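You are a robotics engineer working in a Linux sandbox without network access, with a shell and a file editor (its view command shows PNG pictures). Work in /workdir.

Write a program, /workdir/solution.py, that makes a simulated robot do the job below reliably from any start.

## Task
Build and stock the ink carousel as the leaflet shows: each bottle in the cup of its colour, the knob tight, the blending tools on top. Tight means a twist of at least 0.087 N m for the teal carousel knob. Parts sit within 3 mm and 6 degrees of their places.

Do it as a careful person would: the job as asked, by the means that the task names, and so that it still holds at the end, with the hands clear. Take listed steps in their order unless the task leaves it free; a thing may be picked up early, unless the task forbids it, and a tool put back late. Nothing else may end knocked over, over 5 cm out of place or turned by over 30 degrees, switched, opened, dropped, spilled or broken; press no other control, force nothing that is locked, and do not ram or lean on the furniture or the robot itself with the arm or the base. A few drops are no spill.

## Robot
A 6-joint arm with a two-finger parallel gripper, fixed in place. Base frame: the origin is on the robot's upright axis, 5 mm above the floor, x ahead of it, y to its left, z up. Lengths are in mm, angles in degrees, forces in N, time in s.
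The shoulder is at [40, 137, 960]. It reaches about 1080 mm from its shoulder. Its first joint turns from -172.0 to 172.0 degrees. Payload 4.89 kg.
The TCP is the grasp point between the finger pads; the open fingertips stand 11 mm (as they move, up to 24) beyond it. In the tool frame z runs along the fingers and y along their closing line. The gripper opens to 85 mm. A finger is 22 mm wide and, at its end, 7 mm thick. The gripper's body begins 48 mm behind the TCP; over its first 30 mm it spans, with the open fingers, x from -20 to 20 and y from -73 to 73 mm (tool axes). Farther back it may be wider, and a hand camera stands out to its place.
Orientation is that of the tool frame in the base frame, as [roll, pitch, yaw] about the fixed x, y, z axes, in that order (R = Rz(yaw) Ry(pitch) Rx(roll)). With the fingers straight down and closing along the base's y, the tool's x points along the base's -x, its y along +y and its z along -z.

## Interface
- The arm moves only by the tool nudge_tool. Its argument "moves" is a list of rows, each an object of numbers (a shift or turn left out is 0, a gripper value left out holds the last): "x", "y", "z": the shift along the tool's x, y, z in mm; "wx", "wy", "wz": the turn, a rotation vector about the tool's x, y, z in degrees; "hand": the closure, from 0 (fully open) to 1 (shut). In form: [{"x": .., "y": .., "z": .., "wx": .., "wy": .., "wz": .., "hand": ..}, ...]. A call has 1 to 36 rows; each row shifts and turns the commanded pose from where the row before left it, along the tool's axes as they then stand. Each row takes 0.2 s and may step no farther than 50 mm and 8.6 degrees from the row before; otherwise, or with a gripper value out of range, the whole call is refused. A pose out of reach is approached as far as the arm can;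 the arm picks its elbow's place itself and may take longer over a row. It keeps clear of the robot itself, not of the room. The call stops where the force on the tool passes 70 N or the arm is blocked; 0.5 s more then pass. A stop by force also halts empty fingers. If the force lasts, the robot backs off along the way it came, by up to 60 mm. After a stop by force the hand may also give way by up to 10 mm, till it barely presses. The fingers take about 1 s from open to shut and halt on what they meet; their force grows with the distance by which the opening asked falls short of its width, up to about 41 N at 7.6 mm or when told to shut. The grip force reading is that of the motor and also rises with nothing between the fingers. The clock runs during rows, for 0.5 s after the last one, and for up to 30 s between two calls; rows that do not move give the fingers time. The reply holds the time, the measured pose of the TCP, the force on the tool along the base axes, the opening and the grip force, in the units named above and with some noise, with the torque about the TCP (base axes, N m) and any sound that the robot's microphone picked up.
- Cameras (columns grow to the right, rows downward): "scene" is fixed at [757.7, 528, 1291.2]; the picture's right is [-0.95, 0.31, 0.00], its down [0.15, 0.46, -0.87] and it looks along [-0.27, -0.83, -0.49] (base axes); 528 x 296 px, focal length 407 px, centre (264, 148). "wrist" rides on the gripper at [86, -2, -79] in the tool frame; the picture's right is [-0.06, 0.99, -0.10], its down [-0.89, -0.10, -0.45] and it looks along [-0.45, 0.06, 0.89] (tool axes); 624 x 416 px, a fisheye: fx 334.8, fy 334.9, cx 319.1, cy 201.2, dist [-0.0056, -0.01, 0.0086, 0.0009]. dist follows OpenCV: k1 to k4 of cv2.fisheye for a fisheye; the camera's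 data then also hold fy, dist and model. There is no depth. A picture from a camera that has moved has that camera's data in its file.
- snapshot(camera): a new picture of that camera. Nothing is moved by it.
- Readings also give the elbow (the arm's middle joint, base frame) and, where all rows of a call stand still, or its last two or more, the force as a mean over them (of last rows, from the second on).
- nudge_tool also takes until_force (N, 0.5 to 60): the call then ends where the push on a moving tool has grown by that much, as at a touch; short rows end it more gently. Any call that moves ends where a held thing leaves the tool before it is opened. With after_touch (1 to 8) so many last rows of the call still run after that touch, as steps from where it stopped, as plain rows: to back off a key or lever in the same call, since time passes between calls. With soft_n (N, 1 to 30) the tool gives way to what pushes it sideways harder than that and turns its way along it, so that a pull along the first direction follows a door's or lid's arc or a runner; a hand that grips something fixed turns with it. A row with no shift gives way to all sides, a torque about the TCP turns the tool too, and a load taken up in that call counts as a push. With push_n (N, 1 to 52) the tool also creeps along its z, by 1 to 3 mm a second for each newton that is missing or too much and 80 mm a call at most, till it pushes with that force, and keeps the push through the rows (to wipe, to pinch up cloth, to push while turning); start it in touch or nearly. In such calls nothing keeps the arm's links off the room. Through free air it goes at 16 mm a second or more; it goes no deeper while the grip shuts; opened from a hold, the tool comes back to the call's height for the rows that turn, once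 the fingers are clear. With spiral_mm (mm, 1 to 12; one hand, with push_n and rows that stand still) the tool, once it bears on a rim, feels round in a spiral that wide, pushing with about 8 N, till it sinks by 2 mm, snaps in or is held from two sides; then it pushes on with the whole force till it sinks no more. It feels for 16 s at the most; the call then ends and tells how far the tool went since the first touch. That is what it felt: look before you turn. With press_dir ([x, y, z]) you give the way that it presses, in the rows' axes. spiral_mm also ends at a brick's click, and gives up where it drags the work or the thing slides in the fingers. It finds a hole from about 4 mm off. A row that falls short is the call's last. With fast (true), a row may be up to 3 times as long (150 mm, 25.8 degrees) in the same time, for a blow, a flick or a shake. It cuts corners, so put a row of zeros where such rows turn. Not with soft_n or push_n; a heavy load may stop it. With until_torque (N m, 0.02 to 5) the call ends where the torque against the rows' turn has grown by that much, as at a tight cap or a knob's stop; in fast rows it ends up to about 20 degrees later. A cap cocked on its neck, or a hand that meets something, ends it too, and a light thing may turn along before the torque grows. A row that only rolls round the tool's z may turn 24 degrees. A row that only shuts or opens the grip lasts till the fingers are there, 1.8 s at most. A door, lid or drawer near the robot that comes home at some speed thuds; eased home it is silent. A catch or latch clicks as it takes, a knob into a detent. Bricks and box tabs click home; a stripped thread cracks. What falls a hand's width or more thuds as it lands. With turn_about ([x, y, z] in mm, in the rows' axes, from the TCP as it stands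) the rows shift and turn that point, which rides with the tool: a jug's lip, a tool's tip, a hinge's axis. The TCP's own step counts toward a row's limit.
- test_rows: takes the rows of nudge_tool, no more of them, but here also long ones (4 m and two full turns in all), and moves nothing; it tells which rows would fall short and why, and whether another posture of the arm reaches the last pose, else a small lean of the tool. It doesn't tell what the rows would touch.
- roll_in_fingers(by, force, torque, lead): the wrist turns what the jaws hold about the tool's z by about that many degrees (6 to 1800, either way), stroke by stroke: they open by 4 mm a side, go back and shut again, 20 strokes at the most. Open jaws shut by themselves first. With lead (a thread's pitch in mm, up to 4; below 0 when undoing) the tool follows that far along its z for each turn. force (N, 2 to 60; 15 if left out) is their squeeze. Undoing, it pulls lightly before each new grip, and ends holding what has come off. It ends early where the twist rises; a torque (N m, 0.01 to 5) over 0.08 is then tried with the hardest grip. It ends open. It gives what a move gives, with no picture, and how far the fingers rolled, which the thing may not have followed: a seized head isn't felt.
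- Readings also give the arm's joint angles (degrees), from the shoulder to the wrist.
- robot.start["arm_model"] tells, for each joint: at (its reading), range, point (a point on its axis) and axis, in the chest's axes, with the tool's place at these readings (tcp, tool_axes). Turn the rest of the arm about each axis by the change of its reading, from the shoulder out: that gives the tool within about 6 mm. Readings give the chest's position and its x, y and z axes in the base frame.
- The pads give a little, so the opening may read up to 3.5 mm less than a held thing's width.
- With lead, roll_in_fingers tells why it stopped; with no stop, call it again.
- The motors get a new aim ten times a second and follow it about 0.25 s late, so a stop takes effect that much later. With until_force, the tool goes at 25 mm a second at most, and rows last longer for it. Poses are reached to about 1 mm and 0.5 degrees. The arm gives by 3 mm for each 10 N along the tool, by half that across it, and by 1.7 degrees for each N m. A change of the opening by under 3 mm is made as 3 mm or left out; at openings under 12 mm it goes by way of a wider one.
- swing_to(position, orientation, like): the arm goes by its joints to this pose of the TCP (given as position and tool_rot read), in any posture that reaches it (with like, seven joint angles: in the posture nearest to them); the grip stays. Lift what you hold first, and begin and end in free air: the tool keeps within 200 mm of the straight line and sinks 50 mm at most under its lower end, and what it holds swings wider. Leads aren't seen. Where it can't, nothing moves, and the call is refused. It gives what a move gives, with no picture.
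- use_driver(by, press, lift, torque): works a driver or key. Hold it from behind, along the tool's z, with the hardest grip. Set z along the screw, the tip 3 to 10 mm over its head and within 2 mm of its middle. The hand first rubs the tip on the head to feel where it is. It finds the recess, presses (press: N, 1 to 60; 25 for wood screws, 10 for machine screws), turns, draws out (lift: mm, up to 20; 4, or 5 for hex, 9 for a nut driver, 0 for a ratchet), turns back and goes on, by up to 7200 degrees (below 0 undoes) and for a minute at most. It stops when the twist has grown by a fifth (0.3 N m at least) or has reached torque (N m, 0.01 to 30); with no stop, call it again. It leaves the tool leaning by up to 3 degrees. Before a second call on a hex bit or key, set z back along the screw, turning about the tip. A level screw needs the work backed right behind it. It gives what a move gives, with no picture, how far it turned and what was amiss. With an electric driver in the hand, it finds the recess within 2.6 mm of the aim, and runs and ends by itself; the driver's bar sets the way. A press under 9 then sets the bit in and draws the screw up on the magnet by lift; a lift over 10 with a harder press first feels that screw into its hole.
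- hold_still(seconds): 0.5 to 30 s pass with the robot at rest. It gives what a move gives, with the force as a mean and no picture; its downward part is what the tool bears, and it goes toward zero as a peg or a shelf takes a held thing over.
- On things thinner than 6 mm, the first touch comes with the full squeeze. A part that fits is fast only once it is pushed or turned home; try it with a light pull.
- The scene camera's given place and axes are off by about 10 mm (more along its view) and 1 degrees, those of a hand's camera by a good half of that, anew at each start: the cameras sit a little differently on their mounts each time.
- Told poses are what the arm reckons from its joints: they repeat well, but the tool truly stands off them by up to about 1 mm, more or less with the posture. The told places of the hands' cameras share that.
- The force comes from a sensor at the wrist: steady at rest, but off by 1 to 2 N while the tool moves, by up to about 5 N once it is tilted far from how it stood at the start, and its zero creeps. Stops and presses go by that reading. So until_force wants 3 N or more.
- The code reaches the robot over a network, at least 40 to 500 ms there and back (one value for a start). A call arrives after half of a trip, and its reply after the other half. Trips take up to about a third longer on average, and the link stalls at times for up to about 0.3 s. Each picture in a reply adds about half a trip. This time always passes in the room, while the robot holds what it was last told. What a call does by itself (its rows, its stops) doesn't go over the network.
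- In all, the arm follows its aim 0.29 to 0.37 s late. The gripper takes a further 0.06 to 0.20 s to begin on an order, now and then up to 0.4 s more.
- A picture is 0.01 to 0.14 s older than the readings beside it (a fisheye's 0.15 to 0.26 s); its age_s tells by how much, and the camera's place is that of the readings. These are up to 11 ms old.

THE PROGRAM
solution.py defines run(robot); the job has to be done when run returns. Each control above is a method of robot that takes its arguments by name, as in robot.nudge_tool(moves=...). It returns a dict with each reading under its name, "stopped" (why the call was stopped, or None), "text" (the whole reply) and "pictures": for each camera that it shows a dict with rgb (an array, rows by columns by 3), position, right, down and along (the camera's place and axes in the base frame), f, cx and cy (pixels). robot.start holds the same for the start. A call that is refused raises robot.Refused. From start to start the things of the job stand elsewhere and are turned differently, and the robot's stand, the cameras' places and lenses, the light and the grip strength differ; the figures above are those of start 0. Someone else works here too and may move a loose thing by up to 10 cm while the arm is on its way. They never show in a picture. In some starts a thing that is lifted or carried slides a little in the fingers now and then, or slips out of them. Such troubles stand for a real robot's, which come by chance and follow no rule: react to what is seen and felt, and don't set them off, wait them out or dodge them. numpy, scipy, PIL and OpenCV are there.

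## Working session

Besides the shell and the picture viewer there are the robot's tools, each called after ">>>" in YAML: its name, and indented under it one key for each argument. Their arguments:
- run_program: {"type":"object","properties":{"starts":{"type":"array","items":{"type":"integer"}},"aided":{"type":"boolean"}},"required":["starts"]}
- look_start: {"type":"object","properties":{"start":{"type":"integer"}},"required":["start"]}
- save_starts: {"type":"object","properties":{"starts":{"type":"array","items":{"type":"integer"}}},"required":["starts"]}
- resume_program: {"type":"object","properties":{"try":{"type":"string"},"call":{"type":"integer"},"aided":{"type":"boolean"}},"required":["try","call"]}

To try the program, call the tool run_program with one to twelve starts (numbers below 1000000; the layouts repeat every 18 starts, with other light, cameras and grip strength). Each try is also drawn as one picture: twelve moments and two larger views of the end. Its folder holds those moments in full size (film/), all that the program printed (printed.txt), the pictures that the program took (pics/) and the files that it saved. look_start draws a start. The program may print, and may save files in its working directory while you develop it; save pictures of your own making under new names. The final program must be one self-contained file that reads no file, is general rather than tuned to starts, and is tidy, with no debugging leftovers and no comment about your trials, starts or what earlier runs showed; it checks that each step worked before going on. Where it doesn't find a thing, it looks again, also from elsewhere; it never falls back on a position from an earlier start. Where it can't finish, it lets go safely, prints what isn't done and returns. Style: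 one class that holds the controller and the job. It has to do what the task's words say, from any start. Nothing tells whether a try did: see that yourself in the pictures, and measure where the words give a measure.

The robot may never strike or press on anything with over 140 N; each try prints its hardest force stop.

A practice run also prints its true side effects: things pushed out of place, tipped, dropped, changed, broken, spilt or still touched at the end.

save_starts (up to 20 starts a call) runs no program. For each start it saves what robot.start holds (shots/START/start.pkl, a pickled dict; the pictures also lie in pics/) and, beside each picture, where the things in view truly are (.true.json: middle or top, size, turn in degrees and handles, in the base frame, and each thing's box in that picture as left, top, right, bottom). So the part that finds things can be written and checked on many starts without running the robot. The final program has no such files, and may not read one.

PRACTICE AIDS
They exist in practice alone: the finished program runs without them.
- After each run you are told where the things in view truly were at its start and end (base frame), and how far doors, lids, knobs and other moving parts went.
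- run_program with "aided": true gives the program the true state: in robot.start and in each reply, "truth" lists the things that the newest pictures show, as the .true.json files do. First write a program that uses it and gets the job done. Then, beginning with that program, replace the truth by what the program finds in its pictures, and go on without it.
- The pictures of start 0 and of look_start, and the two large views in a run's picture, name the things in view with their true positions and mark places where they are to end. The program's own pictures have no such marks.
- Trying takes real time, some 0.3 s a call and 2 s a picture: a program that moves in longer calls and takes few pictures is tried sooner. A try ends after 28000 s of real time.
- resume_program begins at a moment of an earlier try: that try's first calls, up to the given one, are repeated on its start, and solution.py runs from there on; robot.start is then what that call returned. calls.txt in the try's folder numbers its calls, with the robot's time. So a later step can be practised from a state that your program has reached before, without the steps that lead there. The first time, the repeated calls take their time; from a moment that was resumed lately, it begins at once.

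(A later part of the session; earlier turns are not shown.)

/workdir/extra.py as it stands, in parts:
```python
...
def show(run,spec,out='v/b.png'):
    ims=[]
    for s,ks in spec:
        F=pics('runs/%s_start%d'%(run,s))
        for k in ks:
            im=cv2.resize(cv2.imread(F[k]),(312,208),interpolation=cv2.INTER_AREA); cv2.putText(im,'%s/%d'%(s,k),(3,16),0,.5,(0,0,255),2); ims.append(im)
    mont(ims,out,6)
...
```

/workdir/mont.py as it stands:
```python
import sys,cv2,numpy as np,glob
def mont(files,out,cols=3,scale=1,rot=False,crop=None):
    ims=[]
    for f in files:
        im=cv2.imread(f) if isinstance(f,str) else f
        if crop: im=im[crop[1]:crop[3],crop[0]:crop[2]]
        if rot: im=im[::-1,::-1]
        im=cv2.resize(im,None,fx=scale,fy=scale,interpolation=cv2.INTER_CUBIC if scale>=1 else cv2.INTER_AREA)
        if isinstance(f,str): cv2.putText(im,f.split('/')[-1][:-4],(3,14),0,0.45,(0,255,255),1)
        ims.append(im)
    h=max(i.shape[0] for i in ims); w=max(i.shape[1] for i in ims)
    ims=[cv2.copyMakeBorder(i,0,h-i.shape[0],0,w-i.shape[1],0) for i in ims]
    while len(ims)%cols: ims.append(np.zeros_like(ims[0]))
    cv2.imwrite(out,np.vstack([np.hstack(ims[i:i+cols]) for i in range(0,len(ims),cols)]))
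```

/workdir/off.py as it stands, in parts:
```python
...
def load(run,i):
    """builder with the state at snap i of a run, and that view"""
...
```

```bash
cd /workdir && cat src/30_survey.py; cat t25.py; cat build.py; cat ends.py; cat extra.py; cat ed.py
```

```text
    # ---------------------------------------------------------------- taking stock

    def look_from(self, eye, rot):
        """A view from this camera place, reached high over everything; None if the arm can't get there."""
        goal = eye - rot @ CAMERA_IN_TOOL
        way = [(np.r_[self.position[:2], max(self.position[2], goal[2] - 60)], self.rot), (goal, rot)]
        apart = wrap(azimuth_of(goal) - azimuth_of(self.position))
        if abs(apart) > 50:
            between = azimuth_of(self.position) + apart / 2
            way.insert(1, (polar(600, between, goal[2]), pointing(between)))
        return self.snap() if self.reachable(way) and self.move(way) else None

    def survey(self, shift):
        """Views of the whole table: a near arc that looks outward and a far arc that looks down."""
        scene = self.robot.start['pictures']['scene']
        eye, along = np.array(scene['position']), np.array(scene['along'])
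        centre = azimuth_of(eye + along * (self.table - eye[2]) / along[2]) + shift
        ends = max(centre - 55, LAST_AZIMUTH), centre + 55
        stops = [(540, a, a + skew, pitch) for a, skew, pitch in
                 zip(np.linspace(*ends, 6), (0, -40, 40, -40, 40, -20), (-10, 5, 5, 5, 5, -10))]
        stops += [(850, a, a + 130, -20) for a in np.linspace(ends[1] - 8, ends[0] - 3, 6)]
        if azimuth_of(self.position) > centre:
            stops = stops[5::-1] + stops[:5:-1]
        views = []
        for radius, azimuth, heading, pitch in stops:
            for retreat in (0, 6, 12):
                view = self.look_from(polar(radius, azimuth + retreat, self.table + 415),
                                      pointing(heading + retreat, pitch))
                if view is not None:
                    views.append(view)
                    break
        return views

    def overlaps(self, part, others):
        """Whether a part would take up room that another has."""
        points = self.surface(part)
        return any(self.apart(part, other) < self.footprint(other, part)
                   or self.distance(other, points).min() < -2.5 for other in others)

    def coloured_right(self, part, views, others=()):
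        """Whether the part's place shows the colour of its chief material; None if that is out of sight."""
        material, centre, spread = LOOKS[part.kind]
        seen = self.colours(part, views, others).get(material)
        return None if seen is None else bool(np.linalg.norm((seen - centre) / spread) < 1)

    def find(self, models, views, count, others, area=WORKSPACE):
        """Up to `count` parts that the views show resting like the models, apart from the others; the surest first."""
        found = []
        for model in models:
            perched = self.rise(model) > 2
            freedom = np.diag([4.0, 4, 4, 10, 10, 4]) if perched else self.on_table(model)
            reaches = (10, 10, 7, 7, 5, 3, 2, 1.3, 1) if perched and model.kind in CUPS else (2, 1.3, 1)
            for guess in self.candidates(model, views, count + (2 if model.kind in CUPS else 8), others, area):
                showing = self.showing(guess, views)
                if showing and (perched or not self.overlaps(guess, others)):
                    part = self.fit([guess], showing, freedom, others, reaches)[0]
                    part.merit = self.support(part, showing, others)[0]
                    if part.merit > SURE_SUPPORT[part.kind] and self.coloured_right(part, showing, others):
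                        found.append(part)
        chosen = []
        for part in sorted(found, key=lambda p: -p.merit):
            if len(chosen) < count and not self.overlaps(part, [*others, *chosen]):
                chosen.append(part)
        return chosen

    def measure_table(self, views):
        """Finds the table's height and the kit's size from the tall parts, which look much alike at any size."""
        trials = []
        for height in TABLE_HEIGHTS:
            self.table, parts = height, []
            for kind, count in (('spacer', 1), ('tool', 3), ('bottle', 7)):
                parts += self.candidates(self.resting(kind), views, count, parts)
            trials.append((sum(part.merit for part in parts), height, parts))
        _, self.table, parts = max(trials, key=lambda trial: trial[0])
        self.calibrate_by_parts(views, parts, (3, 2, 1.3))

    def find_all(self, views):
        """Adds the parts that aren't known yet; tells whether the kit is complete."""
        for toppled, (kind, count) in product((False, True), KIT.items()):
            wanted = count - len(self.of_kind(kind))
            if wanted:
                models = [self.resting(kind, tilt=tilt) for tilt in (TOPPLED_TILTS.get(kind, ()) if toppled else (0,))]
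                self.parts += self.find(models, views, wanted, self.parts)
        return len(self.parts) == sum(KIT.values())

    def of_kind(self, kind):
        return [part for part in self.parts if part.kind == kind]

    def others(self, *parts):
        """The parts whose places are known, but for these."""
        return [other for other in self.parts if not other.lost and not any(other is part for part in parts)]

    @staticmethod
    def name_inks(colours):
        """Gives each colour the name of an ink, no name twice."""
        misses = (np.array(colours)[:, None] - np.array(list(INKS.values()))) * HUE
        return [list(INKS)[i] for i in linear_sum_assignment((misses ** 2).sum(2))[1]]

    def ink_of(self, bottle, views):
        seen = self.colours(bottle, self.showing(bottle, views) or views, self.others(bottle))
        return seen.get('shoulder', seen.get('ink', np.zeros(3)))

    def name_cups(self, tray, views):
        seen = self.colours(tray, self.showing(tray, views) or views, self.others(tray))
        return self.name_inks([seen.get('cup %d' % i, np.zeros(3)) + [0.2, 0, 0] for i in range(len(INKS))])

    def take_stock(self):
        """Finds and names every part of the kit."""
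        views = []
        for shift in (0, 14, -14):
            views += self.survey(shift)
            self.parts = []
            self.calibrate_by_features(views)
            self.measure_table(views)
            if self.find_all(views[-12:]) or self.find_all(views):
                break
        else:
            raise RuntimeError('not found: ' + ', '.join(k for k in KIT if len(self.of_kind(k)) < KIT[k]))
        self.calibrate_by_parts(views, self.parts, (1.3, 1))
        bottles, (tray,), (self.foot,) = map(self.of_kind, ('bottle', 'large tray', 'foot'))
        colours = [self.ink_of(bottle, views) for bottle in bottles]
        for bottle, colour, ink in zip(bottles, colours, self.name_inks(colours)):
            bottle.colour, bottle.ink, bottle.name = colour, ink, ink + ' bottle'
        tray.cups = self.name_cups(tray, views)
        self.foot.mounted = True
        places = [part.base[:2] for part in self.parts]
        by_robot = [polar(350, azimuth_of(place) + angle)[:2] for place in places for angle in (-40, 40)]
        self.work_area = ConvexHull(places).equations
        self.open_area = ConvexHull(places + by_robot).equations

    # ---------------------------------------------------------------- keeping track

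    def look_at(self, point, aside=0.0):
        """A view of a point from above with the hand empty; `aside` moves the camera round the robot, in mm."""
        radius = np.hypot(*point[:2])
        for retreat in (0, 50, 100, 160):
            eye = polar(np.clip(radius - 60, 470 + retreat / 2, 800 - retreat),
                        max(azimuth_of(point) + np.degrees(aside / radius), LAST_AZIMUTH - 5 + retreat / 12),
                        self.clear_height() + 115)
            ahead = point - eye + polar(25, azimuth_of(point))
            heading = azimuth_of(point) + np.clip(wrap(azimuth_of(ahead) - azimuth_of(point)), -70, 70)
            slant = np.degrees(np.arctan2(ahead @ polar(1, heading), -ahead[2]))
            view = self.look_from(eye, pointing(heading, slant - 24))
            if view is not None:
                return view
        raise RuntimeError('the arm finds no place to look from')

    def carousel(self):
        return [part for part in self.parts if part.mounted]

    def in_place(self, part, view):
        """Whether the view shows the part where it is thought to be; None if too little of it is in sight."""
        others = self.others(part)
        merit, length = self.support(part, [view], others)
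        if length < 30 or length < 0.35 * self.support(part, [view])[1]:
            return None
        if merit < SURE_SUPPORT[part.kind] - 0.05:
            return False
        return bool(merit > 2 * LEAST_SUPPORT) or self.coloured_right(part, [view], others)

    def refit(self, group, views, freedom, reaches=(3, 2, 1.3, 1), pivot=None):
        """Updates a group's poses from views; gives the shift of its first part."""
        before = group[0].base
        for part, fitted in zip(group, self.fit(group, views, freedom, self.others(*group), reaches, pivot)):
            part.base, part.rot = fitted.base, fitted.rot
        return group[0].base - before

    def review(self, view, point):
        """Checks the loose parts round a point against a view and marks those that have gone."""
        for part in self.others(*self.carousel()):
            if np.linalg.norm((part.base - point)[:2]) < 230 and self.showing(part, [view]):
                pose = part.base, part.rot
                self.refit([part], [view], self.on_table(part))
                there = self.in_place(part, view)
                if not there:
                    part.base, part.rot = pose
                    part.lost = there is not None

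    def recognise(self, found, views):
        """Takes a find for the lost part that it is most like, if any."""
        lost = [part for part in self.of_kind(found.kind) if part.lost]
        misses = [self.apart(part, found) / 2000 for part in lost]
        if found.kind == 'bottle':
            misses = [np.linalg.norm((part.colour - self.ink_of(found, views)) * HUE) / 0.4 for part in lost]
        if lost and min(misses) < 1:
            part = lost[np.argmin(misses)]
            part.base, part.rot, part.lost = found.base, found.rot, False
            if part.kind == 'large tray':
                self.align_cups(part, views)

    def align_cups(self, tray, views):
        """Turns the large tray's model by whole cups till their colours are where the views show them."""
        seen = self.name_cups(tray, views)
        votes = np.bincount([(seen.index(ink) - i) % len(seen) for i, ink in enumerate(tray.cups)])
        if votes.max() >= 4:
            tray.rot = tray.rot @ turn(UP * 360 * votes.argmax() / len(seen))

    def search(self, views, area=WORKSPACE, rises=(0,)):
        """Looks for the lost parts in these views, standing or toppled, at these heights above the table."""
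        for kind in KIT:
            # A tray may lie askew on top of anything.
            for heights in [(0,), (10, 22), (35, 50)] if kind in CUPS else [rises]:
                lost = sum(part.lost for part in self.of_kind(kind))
                models = [self.resting(kind, tilt=tilt, rise=rise)
                          for tilt in (0, *TOPPLED_TILTS.get(kind, ())) for rise in heights if lost]
                for found in self.find(models, views, lost + 1, self.others(), area):
                    self.recognise(found, views)

    def look_round(self, point):
        return [self.look_at(point, aside) for aside in (-130, 0, 130)]

    def find_strays(self):
        """Looks for each lost part round where it was."""
        for part in self.parts:
            if part.lost:
                point = np.r_[self.middle(part)[:2], self.table]
                views = self.look_round(point)
                self.review(views[1], point)
                self.search(views, around(point))

    def find_lost(self, part):
        """Finds a lost part again: round where it was, on top of the trays and the foot, then on the whole table."""
        self.find_strays()
        for shift, reach in ((0, 250), (14, np.inf)):
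            for carrier in self.others():
                if part.lost and part.kind not in CUPS and carrier.kind in LEDGES and self.apart(part, carrier) < reach:
                    self.search(self.look_round(carrier.base), around(carrier.base, self.shapes[carrier.kind].radius),
                                self.rise(carrier) + np.multiply(LEDGES[carrier.kind], self.scale))
            if part.lost:
                self.search(self.survey(shift))
        if part.lost:
            raise RuntimeError('the %s is not to be found' % part.name)

    def inspect(self, part):
        """A view from above that shows a loose part where it now is."""
        for aside in (0, 0, 60, -60, 120):
            if part.lost:
                self.find_lost(part)
            view = self.look_at(self.middle(part), aside)
            self.review(view, part.base)
            if not part.lost:
                self.find_strays()
            if not part.lost:
                return view
        raise RuntimeError('the %s is not to be made out' % part.name)

    def top_tray(self):
        """The carousel's highest tray, or its foot while it has none."""
        trays = [part for part in self.carousel() if part.kind in CUPS]
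        return max(trays, key=lambda tray: tray.base[2], default=self.foot)

    def reseat(self):
        """Lines the carousel's parts up with its top tray."""
        self.foot.base = np.r_[self.top_tray().base[:2], self.foot.base[2]]
        for part in sorted(self.carousel(), key=lambda mounted: mounted.base[2])[1:]:
            part.base = self.seat_place(part.seat)

    def track_carousel(self, views, carrier, rise=0.0):
        """Updates the carousel's place from the outlines of the foot or a tray, and of what sits on that."""
        group = [carrier] + [part for part in self.carousel() if part is not self.foot and part.seat.carrier is carrier]
        shift = self.refit(group, views, self.on_table(carrier, rise), (5, 3, 2, 1.3, 1))
        for part in self.others(*group):
            if part.mounted:
                part.base = part.base + shift

    def find_carousel(self):
        """Looks for the carousel round where it was, after it has been moved or its tray has spun."""
        top, point = self.top_tray(), self.middle(self.foot)
        model = placed(top, UP * top.base[2], np.eye(3))
        for found in self.candidates(model, self.look_round(point), 1, (), around(point)):
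            if found.merit > 0.2:
                top.base, top.rot = found.base, found.rot
                self.reseat()

    def inspect_carousel(self, aside=0.0):
        """Looks at the carousel from above; tells whether it was found."""
        for again in range(3):
            if again:
                self.find_carousel()
            self.carousel_view = view = self.look_at(self.middle(self.foot), aside)
            self.foot.base, top = np.r_[self.foot.base[:2], self.table], self.top_tray()
            self.reseat()
            self.track_carousel([view], top)
            if self.in_place(top, view):
                if top.kind == 'large tray':
                    self.align_cups(top, [view])
                self.reseat()
                self.review(view, self.foot.base)
                return True
        return False
import pickle,glob,sys,numpy as np
for k in sorted(int(f.split('/')[1]) for f in glob.glob('shots/*/start.pkl')):
    if len(sys.argv)>1 and k<int(sys.argv[1]): continue
    s=pickle.load(open('shots/%d/start.pkl'%k,'rb')); j=s['joint angles']
    if len(sys.argv)>2 and j[5]>0 and j[0]>-100 and j[3]>30 and abs(j[6])<150 and abs(j[0])<100: continue
    print(k,k%18,np.round(s['position']).astype(int).tolist(),round(s['tool_rot'][2]),np.round(j).astype(int).tolist())
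import glob,sys
s=''.join(open(f).read() for f in sorted(glob.glob('src/[0-9]*.py')))
if len(sys.argv)>1: s+=open('src/dev.py').read().replace('#OPT',' '.join(sys.argv[2:]))
compile(s,'solution.py','exec'); open('solution.py','w').write(s); print(s.count('\n'),'lines')
import sys,glob,cv2,numpy as np
from mont import mont
ims=[]
for d in sorted(glob.glob('runs/%s_start*'%sys.argv[1])):
    F=sorted(glob.glob(d+'/pics/*wrist*.png'),key=lambda f:int(f.split('/')[-1].split('_')[0]))
    for f in (F[-3],F[-1]):
        im=cv2.imread(f)[20:310,170:470].copy(); cv2.putText(im,d.split('start')[1],(3,18),0,.6,(0,0,255),2); ims.append(im)
mont(ims,'v/a.png',6)
import sys,glob,json,cv2,re,numpy as np
from mont import mont
def pics(d): return sorted(glob.glob(d+'/pics/*wrist*.png'),key=lambda f:int(f.split('/')[-1].split('_')[0]))
def show(run,spec,out='v/b.png'):
    ims=[]
    for s,ks in spec:
        F=pics('runs/%s_start%d'%(run,s))
        for k in ks:
            im=cv2.resize(cv2.imread(F[k]),(312,208),interpolation=cv2.INTER_AREA); cv2.putText(im,'%s/%d'%(s,k),(3,16),0,.5,(0,0,255),2); ims.append(im)
    mont(ims,out,6)
if __name__=='__main__':
  for d in sorted(glob.glob('runs/%s_start*'%sys.argv[1])):
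    F=pics(d); P=np.array([json.load(open(f[:-3]+'json'))['position'] for f in F])
    C=[l.split()[-1] for l in open(d+'/calls.txt')]
    look=[False]+['test_rows' in C[i-2:i] or C[i-3:i]==['test_rows','nudge_tool','nudge_tool'] for i,c in enumerate(C) if c=='snapshot']
    s=''.join('L' if l else 'g' if p[2]<965 else 'h' for l,p in zip(look,P))
    odd=re.sub(r'L[gh]g[gh][gh]L',lambda m:' '*6,' '*13+s[13:])
    print(d[-3:],len(F),[(m.start(),m.group()) for m in re.finditer(r'\S+',odd)])
def sub(p,a,b):
    p='src/'+p; s=open(p).read(); assert s.count(a)==1,(p,a,s.count(a)); open(p,'w').write(s.replace(a,b))
def between(p,a,b,new):
    p='src/'+p; s=open(p).read(); i=s.index(a); j=s.index(b,i) if b else len(s); open(p,'w').write(s[:i]+new+s[j:])
H,M,V,S,P,J,D='00_head.py 10_motion.py 20_vision.py 30_survey.py 40_plan.py 50_job.py dev.py'.split()
```

```bash
cd /workdir && python ends.py 030 && ls runs/030_start129 runs/030_start129/pics runs/030_start129/film; cat runs/030_start129/calls.txt | head -5; ls shots; python - <<'E'
import pickle
s=pickle.load(open('shots/129/start.pkl','rb'))
for k,v in s.items():
    if k!='pictures': print(k,v)
E
```

```text
1 0.1 s test_rows
2 0.3 s test_rows
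3 0.5 s test_rows
4 0.7 s test_rows
5 0.9 s test_rows
0
1
10
11
111
12
129
13
14
15
16
17
18
19
2
20
21
22
26
29
3
30
34
36
37
38
39
4
40
5
54
55
6
7
8
9
stopped None
text clock: 0.0
position: [-220.8, -515.8, 1179.7]
tool_rot: [-179.8, -0.3, -179.9]
force: [0.0, 0.0, 0.0]
torque: [0.0, 0.0, 0.0]
grip_width: 85.2
grasp_force: 0.0
joint angles: [-131.7, 51.1, 0.0, 8.9, 240.4, -90.1, 48.2]
elbow: [-155.0, -252.1, 1227.1]
chest position: [-0.2, -0.0, 959.9]
chest axes: [[1.0, 0.0002, 0.0], [-0.0002, 1.0, 0.0], [0.0, 0.0, 1.0]]
clock 0.0
position [-220.8, -515.8, 1179.7]
tool_rot [-179.8, -0.3, -179.9]
force [0.0, 0.0, 0.0]
torque [0.0, 0.0, 0.0]
grip_width 85.2
grasp_force 0.0
joint angles [-131.7, 51.1, 0.0, 8.9, 240.4, -90.1, 48.2]
elbow [-155.0, -252.1, 1227.1]
chest position [-0.2, -0.0, 959.9]
chest axes [[1.0, 0.0002, 0.0], [-0.0002, 1.0, 0.0], [0.0, 0.0, 1.0]]
arm_model {'at': [-131.73, 51.13, 0.0, 8.93, 240.38, -90.08, 48.24], 'range': [[-170.0, 170.0], [-95.0, 112.0], [0.0, 0.0], [2.0, 164.0], [-66.0, 273.0], [-170.0, 170.0], [-175.0, 175.0]], 'point': [[60.0, 0.0, 0.0], [163.0, -91.8, 0.0], [163.0, -91.8, 0.0], [-155.0, -251.6, 266.7], [-381.1, -505.2, 462.3], [-286.3, -589.7, 462.3], [-220.2, -515.4, 361.7]], 'axis': [[0.0, 0.0, 1.0], [0.7463, -0.6656, 0.0], [0.0, 0.0, 0.0], [0.7463, -0.6656, 0.0], [-0.7463, 0.6656, 0.0], [-0.6655, -0.7463, 0.0054], [-0.0047, -0.0031, -1.0]], 'slides': [False, False, False, False, False, False, False], 'tcp': [-220.9, -515.8, 219.7], 'tool_axes': [[-1.0, -0.0006, 0.0047], [-0.0007, 1.0, -0.0031], [-0.0047, -0.0031, -1.0]]}Traceback (most recent call last):
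  File "/workdir/ends.py", line 6, in <module>
    for f in (F[-3],F[-1]):
              ~^^^^
IndexError: list index out of range
```

View /workdir/v/a.png

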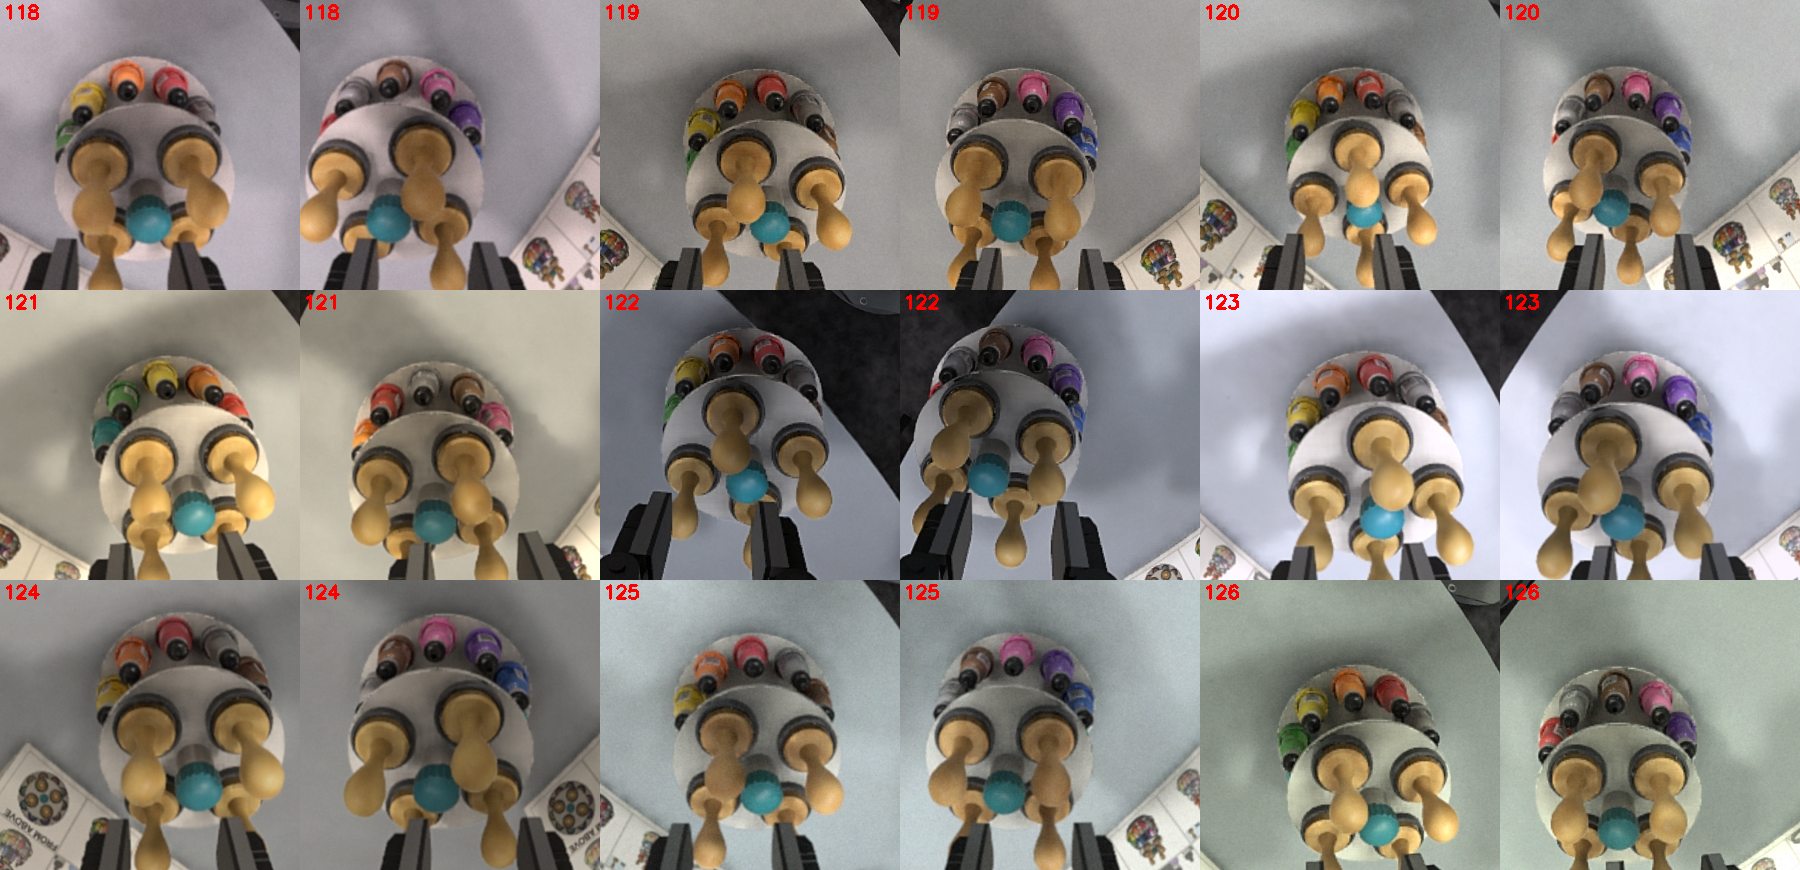

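```bash
cd /workdir && sed -i 's/^    for f in (F\[-3\],F\[-1\]):/    for f in ((F[-3],F[-1]) if len(F)>3 else ()):/' ends.py && python ends.py 030 && python - <<'E'
from extra import show
show('030',[(132,list(range(26,38))),(132,list(range(50,62))),(135,list(range(74,86))),(133,list(range(34,40)))])
E
python t25.py 0; ls shots/129/pics
```

```text
0 0 [522, 203, 1006] 180 [8, 3, 0, 108, 110, 90, 8]
1 1 [633, -3, 1066] 180 [-14, 10, 0, 91, 100, 90, -14]
2 2 [579, -161, 992] -180 [-32, 8, 0, 103, 112, 90, -32]
3 3 [492, -266, 1059] -180 [-47, 1, 0, 102, 102, 90, -47]
4 4 [526, -364, 1023] 180 [-51, 14, 0, 92, 106, 90, -51]
5 5 [146, -494, 1044] -180 [-96, 0, 0, 104, 104, 90, -96]
6 6 [72, -431, 1054] 180 [-106, -10, 0, 112, 102, 90, -106]
7 7 [108, -458, 1090] 180 [-101, -6, 0, 104, 97, 90, -101]
8 8 [461, 215, 1021] -180 [11, -5, 0, 113, 108, 90, 11]
9 9 [380, -467, 1072] -180 [-69, 9, 0, 91, 100, 90, -69]
10 10 [329, -490, 1059] -180 [-75, 8, 0, 94, 102, 90, -75]
11 11 [239, -580, 1052] -180 [-86, 15, 0, 87, 101, 90, -86]
12 12 [59, -431, 1020] -180 [-108, -9, 0, 116, 108, 90, -108]
13 13 [376, -509, 1040] -180 [-71, 14, 0, 89, 103, 90, -71]
14 14 [201, -563, 1007] 180 [-89, 13, 0, 96, 109, 90, -89]
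15 15 [235, -459, 989] 180 [-85, 2, 0, 112, 113, 90, -85]
16 16 [547, 120, 1034] 180 [-2, 1, 0, 105, 106, 90, -2]
17 17 [-14, -488, 1087] -180 [-114, -2, 0, 100, 98, 90, -114]
18 0 [579, 167, 1071] -180 [4, 6, 0, 95, 100, 90, 4]
19 1 [532, -332, 1012] -180 [-49, 12, 0, 96, 108, 90, -49]
20 2 [338, -315, 993] 180 [-67, -9, 0, 121, 112, 90, -67]
21 3 [403, -178, 1045] 180 [-48, -17, 0, 118, 102, 90, -48]
22 4 [291, -416, 1045] -180 [-77, -3, 0, 108, 104, 90, -77]
26 8 [552, 93, 1067] -180 [-5, 0, 0, 101, 101, 90, -5]
29 11 [462, -207, 1082] -180 [-44, -8, 0, 106, 98, 90, -44]
30 12 [506, -188, 1072] 180 [-39, -3, 0, 103, 100, 90, -39]
34 16 [528, 188, 988] 180 [6, 4, 0, 110, 113, 90, 7]
36 0 [346, -376, 1087] 180 [-69, -5, 0, 103, 98, 90, -69]
37 1 [402, -483, 1045] -180 [-68, 13, 0, 90, 103, 90, -68]
38 2 [423, -335, 1060] -180 [-58, -1, 0, 103, 102, 90, -58]
39 3 [441, -402, 1020] -180 [-60, 9, 0, 99, 108, 90, -60]
40 4 [543, 137, 1027] -180 [0, 1, 0, 106, 107, 90, 0]
54 0 [514, -197, 1046] -180 [-39, 0, 0, 105, 104, 90, -39]
55 1 [534, -184, 1019] -180 [-36, 2, 0, 106, 108, 90, -36]
111 3 [167, -432, 1049] 180 [-94, -8, 0, 111, 103, 90, -94]
129 3 [-221, -516, 1180] -180 [-132, 51, 0, 9, 240, -90, 48]
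000_scene.json
000_scene.png
000_scene.true.json
000_wrist.json
000_wrist.png
000_wrist.true.json
```

View /workdir/v/a.png

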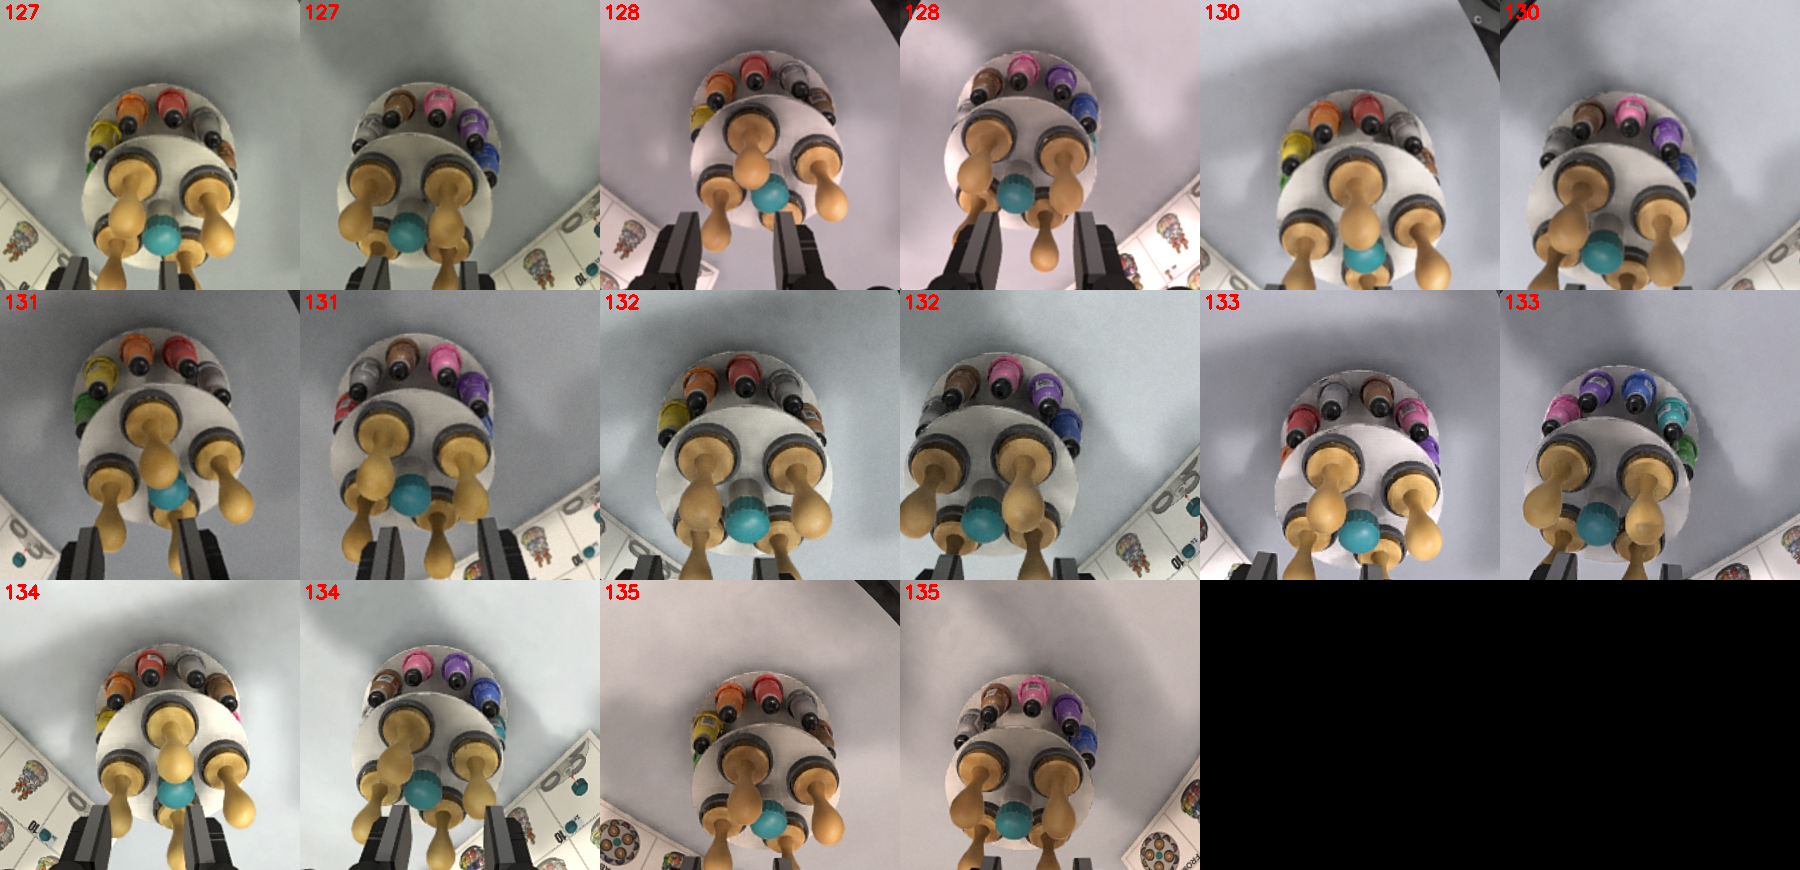

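View /workdir/v/b.png

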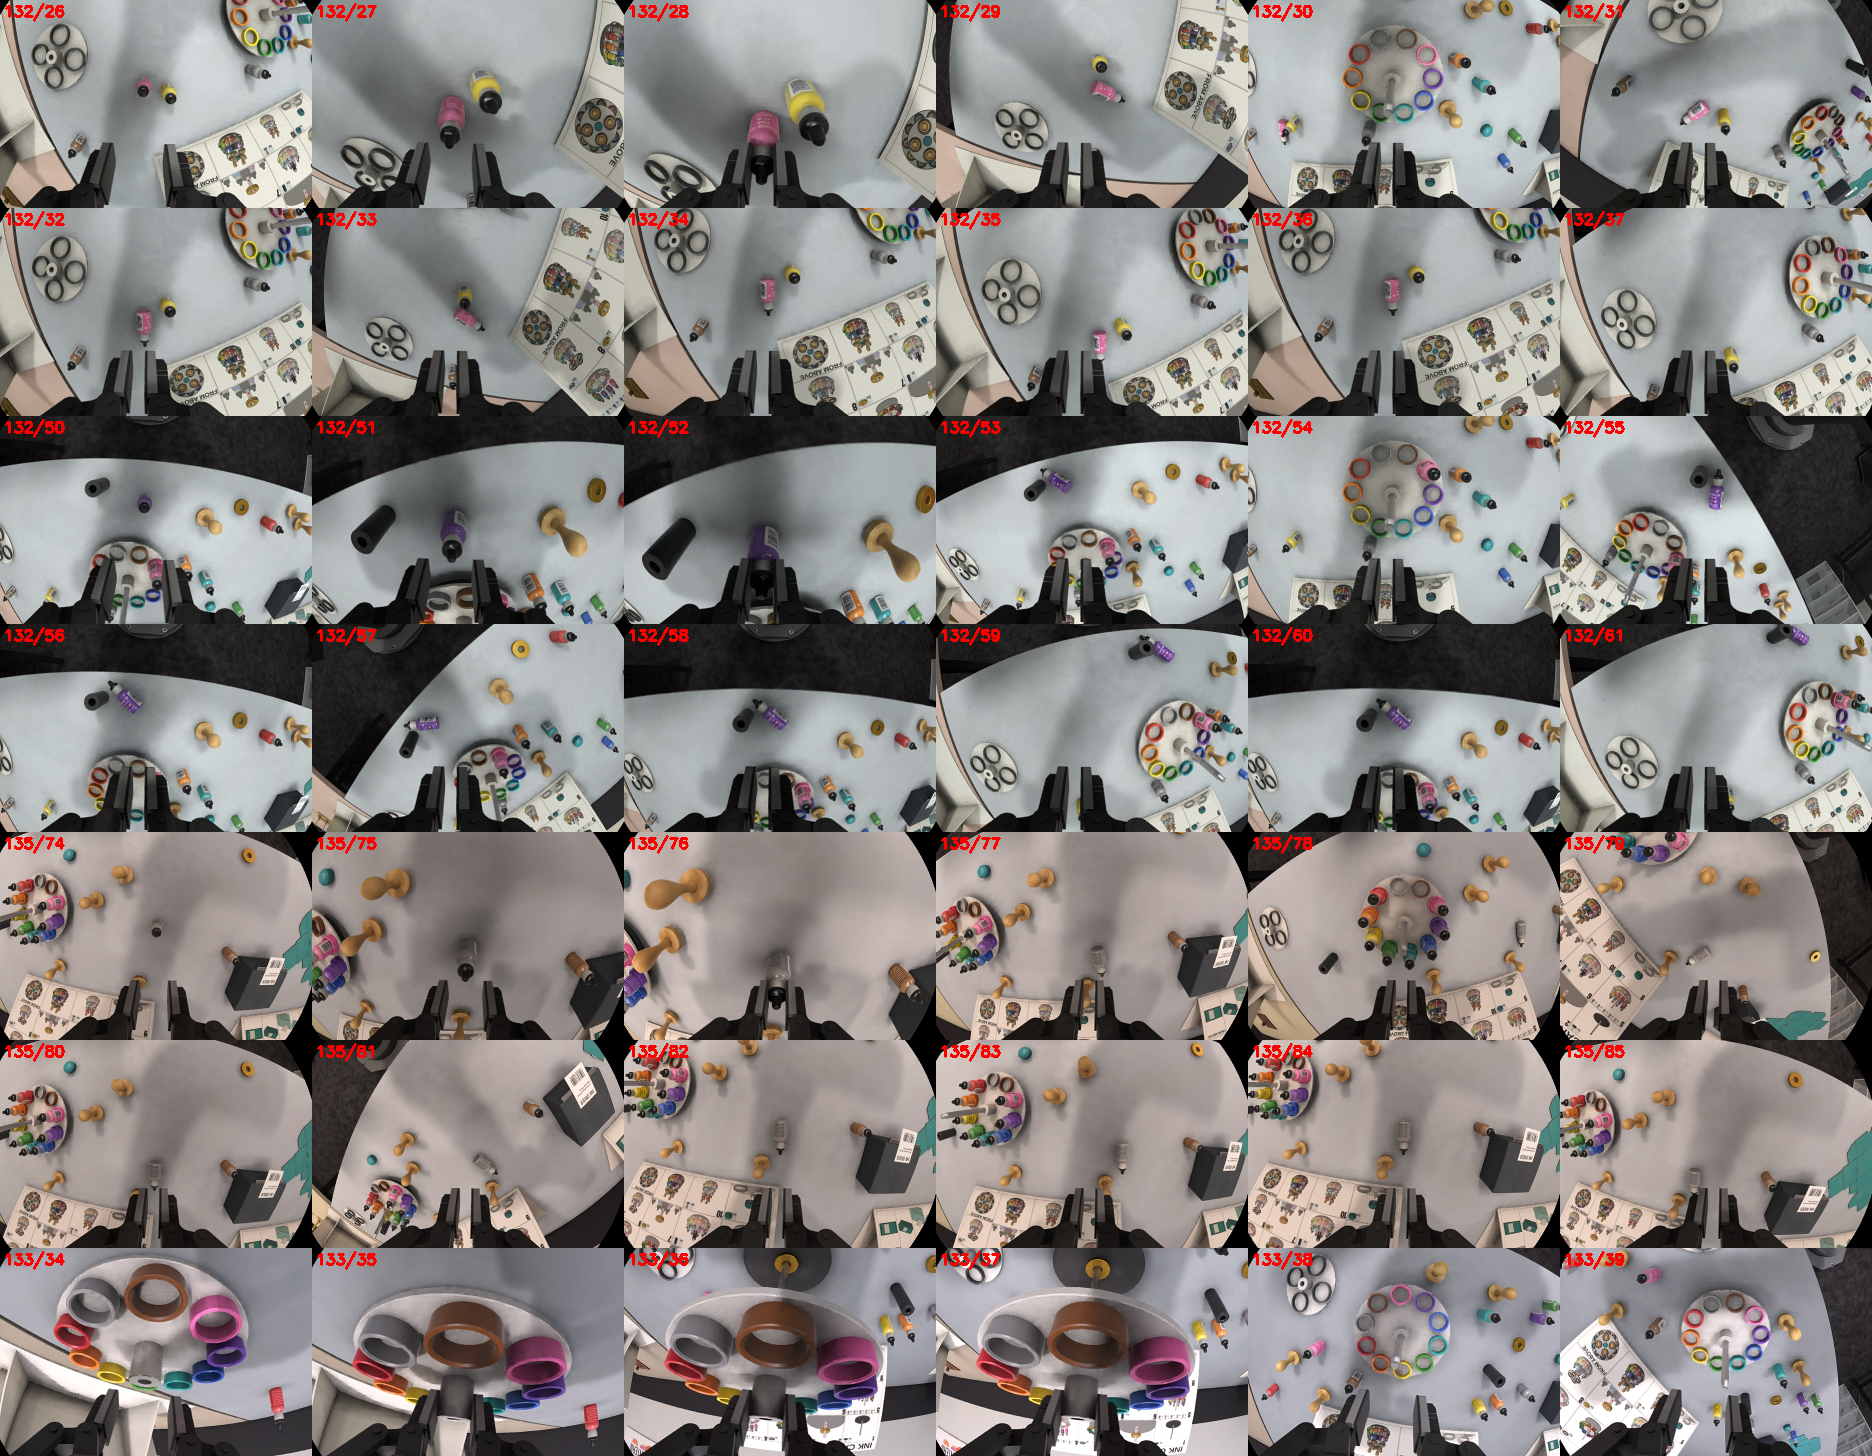

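>>> save_starts:
  starts: [1000,1001,1002,1003,1004,1005,1006,1007,1008,1009,1010,1011,1012,1013,1014,1015,1016,1017,1018,1019]

```text
shots/1000: start.pkl, pics/000_scene.true.json, pics/000_wrist.true.json
shots/1001: start.pkl, pics/000_scene.true.json, pics/000_wrist.true.json
shots/1002: start.pkl, pics/000_scene.true.json, pics/000_wrist.true.json
shots/1003: start.pkl, pics/000_scene.true.json, pics/000_wrist.true.json
shots/1004: start.pkl, pics/000_scene.true.json, pics/000_wrist.true.json
shots/1005: start.pkl, pics/000_scene.true.json, pics/000_wrist.true.json
shots/1006: start.pkl, pics/000_scene.true.json, pics/000_wrist.true.json
shots/1007: start.pkl, pics/000_scene.true.json, pics/000_wrist.true.json
shots/1008: start.pkl, pics/000_scene.true.json, pics/000_wrist.true.json
shots/1009: start.pkl, pics/000_scene.true.json, pics/000_wrist.true.json
shots/1010: start.pkl, pics/000_scene.true.json, pics/000_wrist.true.json
shots/1011: start.pkl, pics/000_scene.true.json, pics/000_wrist.true.json
shots/1012: start.pkl, pics/000_scene.true.json, pics/000_wrist.true.json
shots/1013: start.pkl, pics/000_scene.true.json, pics/000_wrist.true.json
shots/1014: start.pkl, pics/000_scene.true.json, pics/000_wrist.true.json
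shots/1015: start.pkl, pics/000_scene.true.json, pics/000_wrist.true.json
shots/1016: start.pkl, pics/000_scene.true.json, pics/000_wrist.true.json
shots/1017: start.pkl, pics/000_scene.true.json, pics/000_wrist.true.json
shots/1018: start.pkl, pics/000_scene.true.json, pics/000_wrist.true.json
shots/1019: start.pkl, pics/000_scene.true.json, pics/000_wrist.true.json
```

View /workdir/shots/129/pics/000_scene.png

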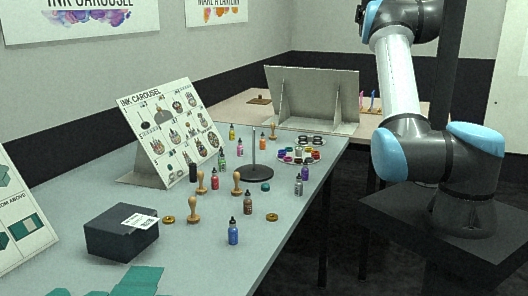

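>>> save_starts:
  starts: [1020,1021,1022,1023,1024,1025,1026,1027,1028,1029,1030,1031,1032,1033,1034,1035,1036,1037,1038,1039]

```text
shots/1020: start.pkl, pics/000_scene.true.json, pics/000_wrist.true.json
shots/1021: start.pkl, pics/000_scene.true.json, pics/000_wrist.true.json
shots/1022: start.pkl, pics/000_scene.true.json, pics/000_wrist.true.json
shots/1023: start.pkl, pics/000_scene.true.json, pics/000_wrist.true.json
shots/1024: start.pkl, pics/000_scene.true.json, pics/000_wrist.true.json
shots/1025: start.pkl, pics/000_scene.true.json, pics/000_wrist.true.json
shots/1026: start.pkl, pics/000_scene.true.json, pics/000_wrist.true.json
shots/1027: start.pkl, pics/000_scene.true.json, pics/000_wrist.true.json
shots/1028: start.pkl, pics/000_scene.true.json, pics/000_wrist.true.json
shots/1029: start.pkl, pics/000_scene.true.json, pics/000_wrist.true.json
shots/1030: start.pkl, pics/000_scene.true.json, pics/000_wrist.true.json
shots/1031: start.pkl, pics/000_scene.true.json, pics/000_wrist.true.json
shots/1032: start.pkl, pics/000_scene.true.json, pics/000_wrist.true.json
shots/1033: start.pkl, pics/000_scene.true.json, pics/000_wrist.true.json
shots/1034: start.pkl, pics/000_scene.true.json, pics/000_wrist.true.json
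shots/1035: start.pkl, pics/000_scene.true.json, pics/000_wrist.true.json
shots/1036: start.pkl, pics/000_scene.true.json, pics/000_wrist.true.json
shots/1037: start.pkl, pics/000_scene.true.json, pics/000_wrist.true.json
shots/1038: start.pkl, pics/000_scene.true.json, pics/000_wrist.true.json
shots/1039: start.pkl, pics/000_scene.true.json, pics/000_wrist.true.json
```

>>> save_starts:
  starts: [1040,1041,1042,1043,1044,1045,1046,1047,1048,1049,1050,1051,1052,1053,1054,1055,1056,1057,1058,1059]

```text
shots/1040: start.pkl, pics/000_scene.true.json, pics/000_wrist.true.json
shots/1041: start.pkl, pics/000_scene.true.json, pics/000_wrist.true.json
shots/1042: start.pkl, pics/000_scene.true.json, pics/000_wrist.true.json
shots/1043: start.pkl, pics/000_scene.true.json, pics/000_wrist.true.json
shots/1044: start.pkl, pics/000_scene.true.json, pics/000_wrist.true.json
shots/1045: start.pkl, pics/000_scene.true.json, pics/000_wrist.true.json
shots/1046: start.pkl, pics/000_scene.true.json, pics/000_wrist.true.json
shots/1047: start.pkl, pics/000_scene.true.json, pics/000_wrist.true.json
shots/1048: start.pkl, pics/000_scene.true.json, pics/000_wrist.true.json
shots/1049: start.pkl, pics/000_scene.true.json, pics/000_wrist.true.json
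shots/1050: start.pkl, pics/000_scene.true.json, pics/000_wrist.true.json
shots/1051: start.pkl, pics/000_scene.true.json, pics/000_wrist.true.json
shots/1052: start.pkl, pics/000_scene.true.json, pics/000_wrist.true.json
shots/1053: start.pkl, pics/000_scene.true.json, pics/000_wrist.true.json
shots/1054: start.pkl, pics/000_scene.true.json, pics/000_wrist.true.json
shots/1055: start.pkl, pics/000_scene.true.json, pics/000_wrist.true.json
shots/1056: start.pkl, pics/000_scene.true.json, pics/000_wrist.true.json
shots/1057: start.pkl, pics/000_scene.true.json, pics/000_wrist.true.json
shots/1058: start.pkl, pics/000_scene.true.json, pics/000_wrist.true.json
shots/1059: start.pkl, pics/000_scene.true.json, pics/000_wrist.true.json
```

>>> save_starts:
  starts: [1060,1061,1062,1063,1064,1065,1066,1067,1068,1069,1070,1071,1072,1073,1074,1075,1076,1077,1078,1079]

```text
shots/1060: start.pkl, pics/000_scene.true.json, pics/000_wrist.true.json
shots/1061: start.pkl, pics/000_scene.true.json, pics/000_wrist.true.json
shots/1062: start.pkl, pics/000_scene.true.json, pics/000_wrist.true.json
shots/1063: start.pkl, pics/000_scene.true.json, pics/000_wrist.true.json
shots/1064: start.pkl, pics/000_scene.true.json, pics/000_wrist.true.json
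shots/1065: start.pkl, pics/000_scene.true.json, pics/000_wrist.true.json
shots/1066: start.pkl, pics/000_scene.true.json, pics/000_wrist.true.json
shots/1067: start.pkl, pics/000_scene.true.json, pics/000_wrist.true.json
shots/1068: start.pkl, pics/000_scene.true.json, pics/000_wrist.true.json
shots/1069: start.pkl, pics/000_scene.true.json, pics/000_wrist.true.json
shots/1070: start.pkl, pics/000_scene.true.json, pics/000_wrist.true.json
shots/1071: start.pkl, pics/000_scene.true.json, pics/000_wrist.true.json
shots/1072: start.pkl, pics/000_scene.true.json, pics/000_wrist.true.json
shots/1073: start.pkl, pics/000_scene.true.json, pics/000_wrist.true.json
shots/1074: start.pkl, pics/000_scene.true.json, pics/000_wrist.true.json
shots/1075: start.pkl, pics/000_scene.true.json, pics/000_wrist.true.json
shots/1076: start.pkl, pics/000_scene.true.json, pics/000_wrist.true.json
shots/1077: start.pkl, pics/000_scene.true.json, pics/000_wrist.true.json
shots/1078: start.pkl, pics/000_scene.true.json, pics/000_wrist.true.json
shots/1079: start.pkl, pics/000_scene.true.json, pics/000_wrist.true.json
```

```bash
cd /workdir && python t25.py 1000 odd
```

```text
1000 10 [4, -530, 1028] -180 [-111, 5, 0, 101, 107, 90, -111]
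1022 14 [34, -530, 1042] -180 [-107, 5, 0, 100, 105, 90, -107]
1035 9 [-22, -582, 996] 180 [-111, 14, 0, 96, 110, 90, -111]
1036 10 [6, -561, 1076] 180 [-109, 8, 0, 91, 99, 90, -109]
1043 17 [21, -543, 1044] -180 [-108, 6, 0, 98, 104, 90, -108]
1065 3 [-33, -560, 1090] 180 [-113, 8, 0, 89, 97, 90, -113]
1074 12 [15, -483, 1068] 180 [-111, -2, 0, 104, 101, 90, -111]
```

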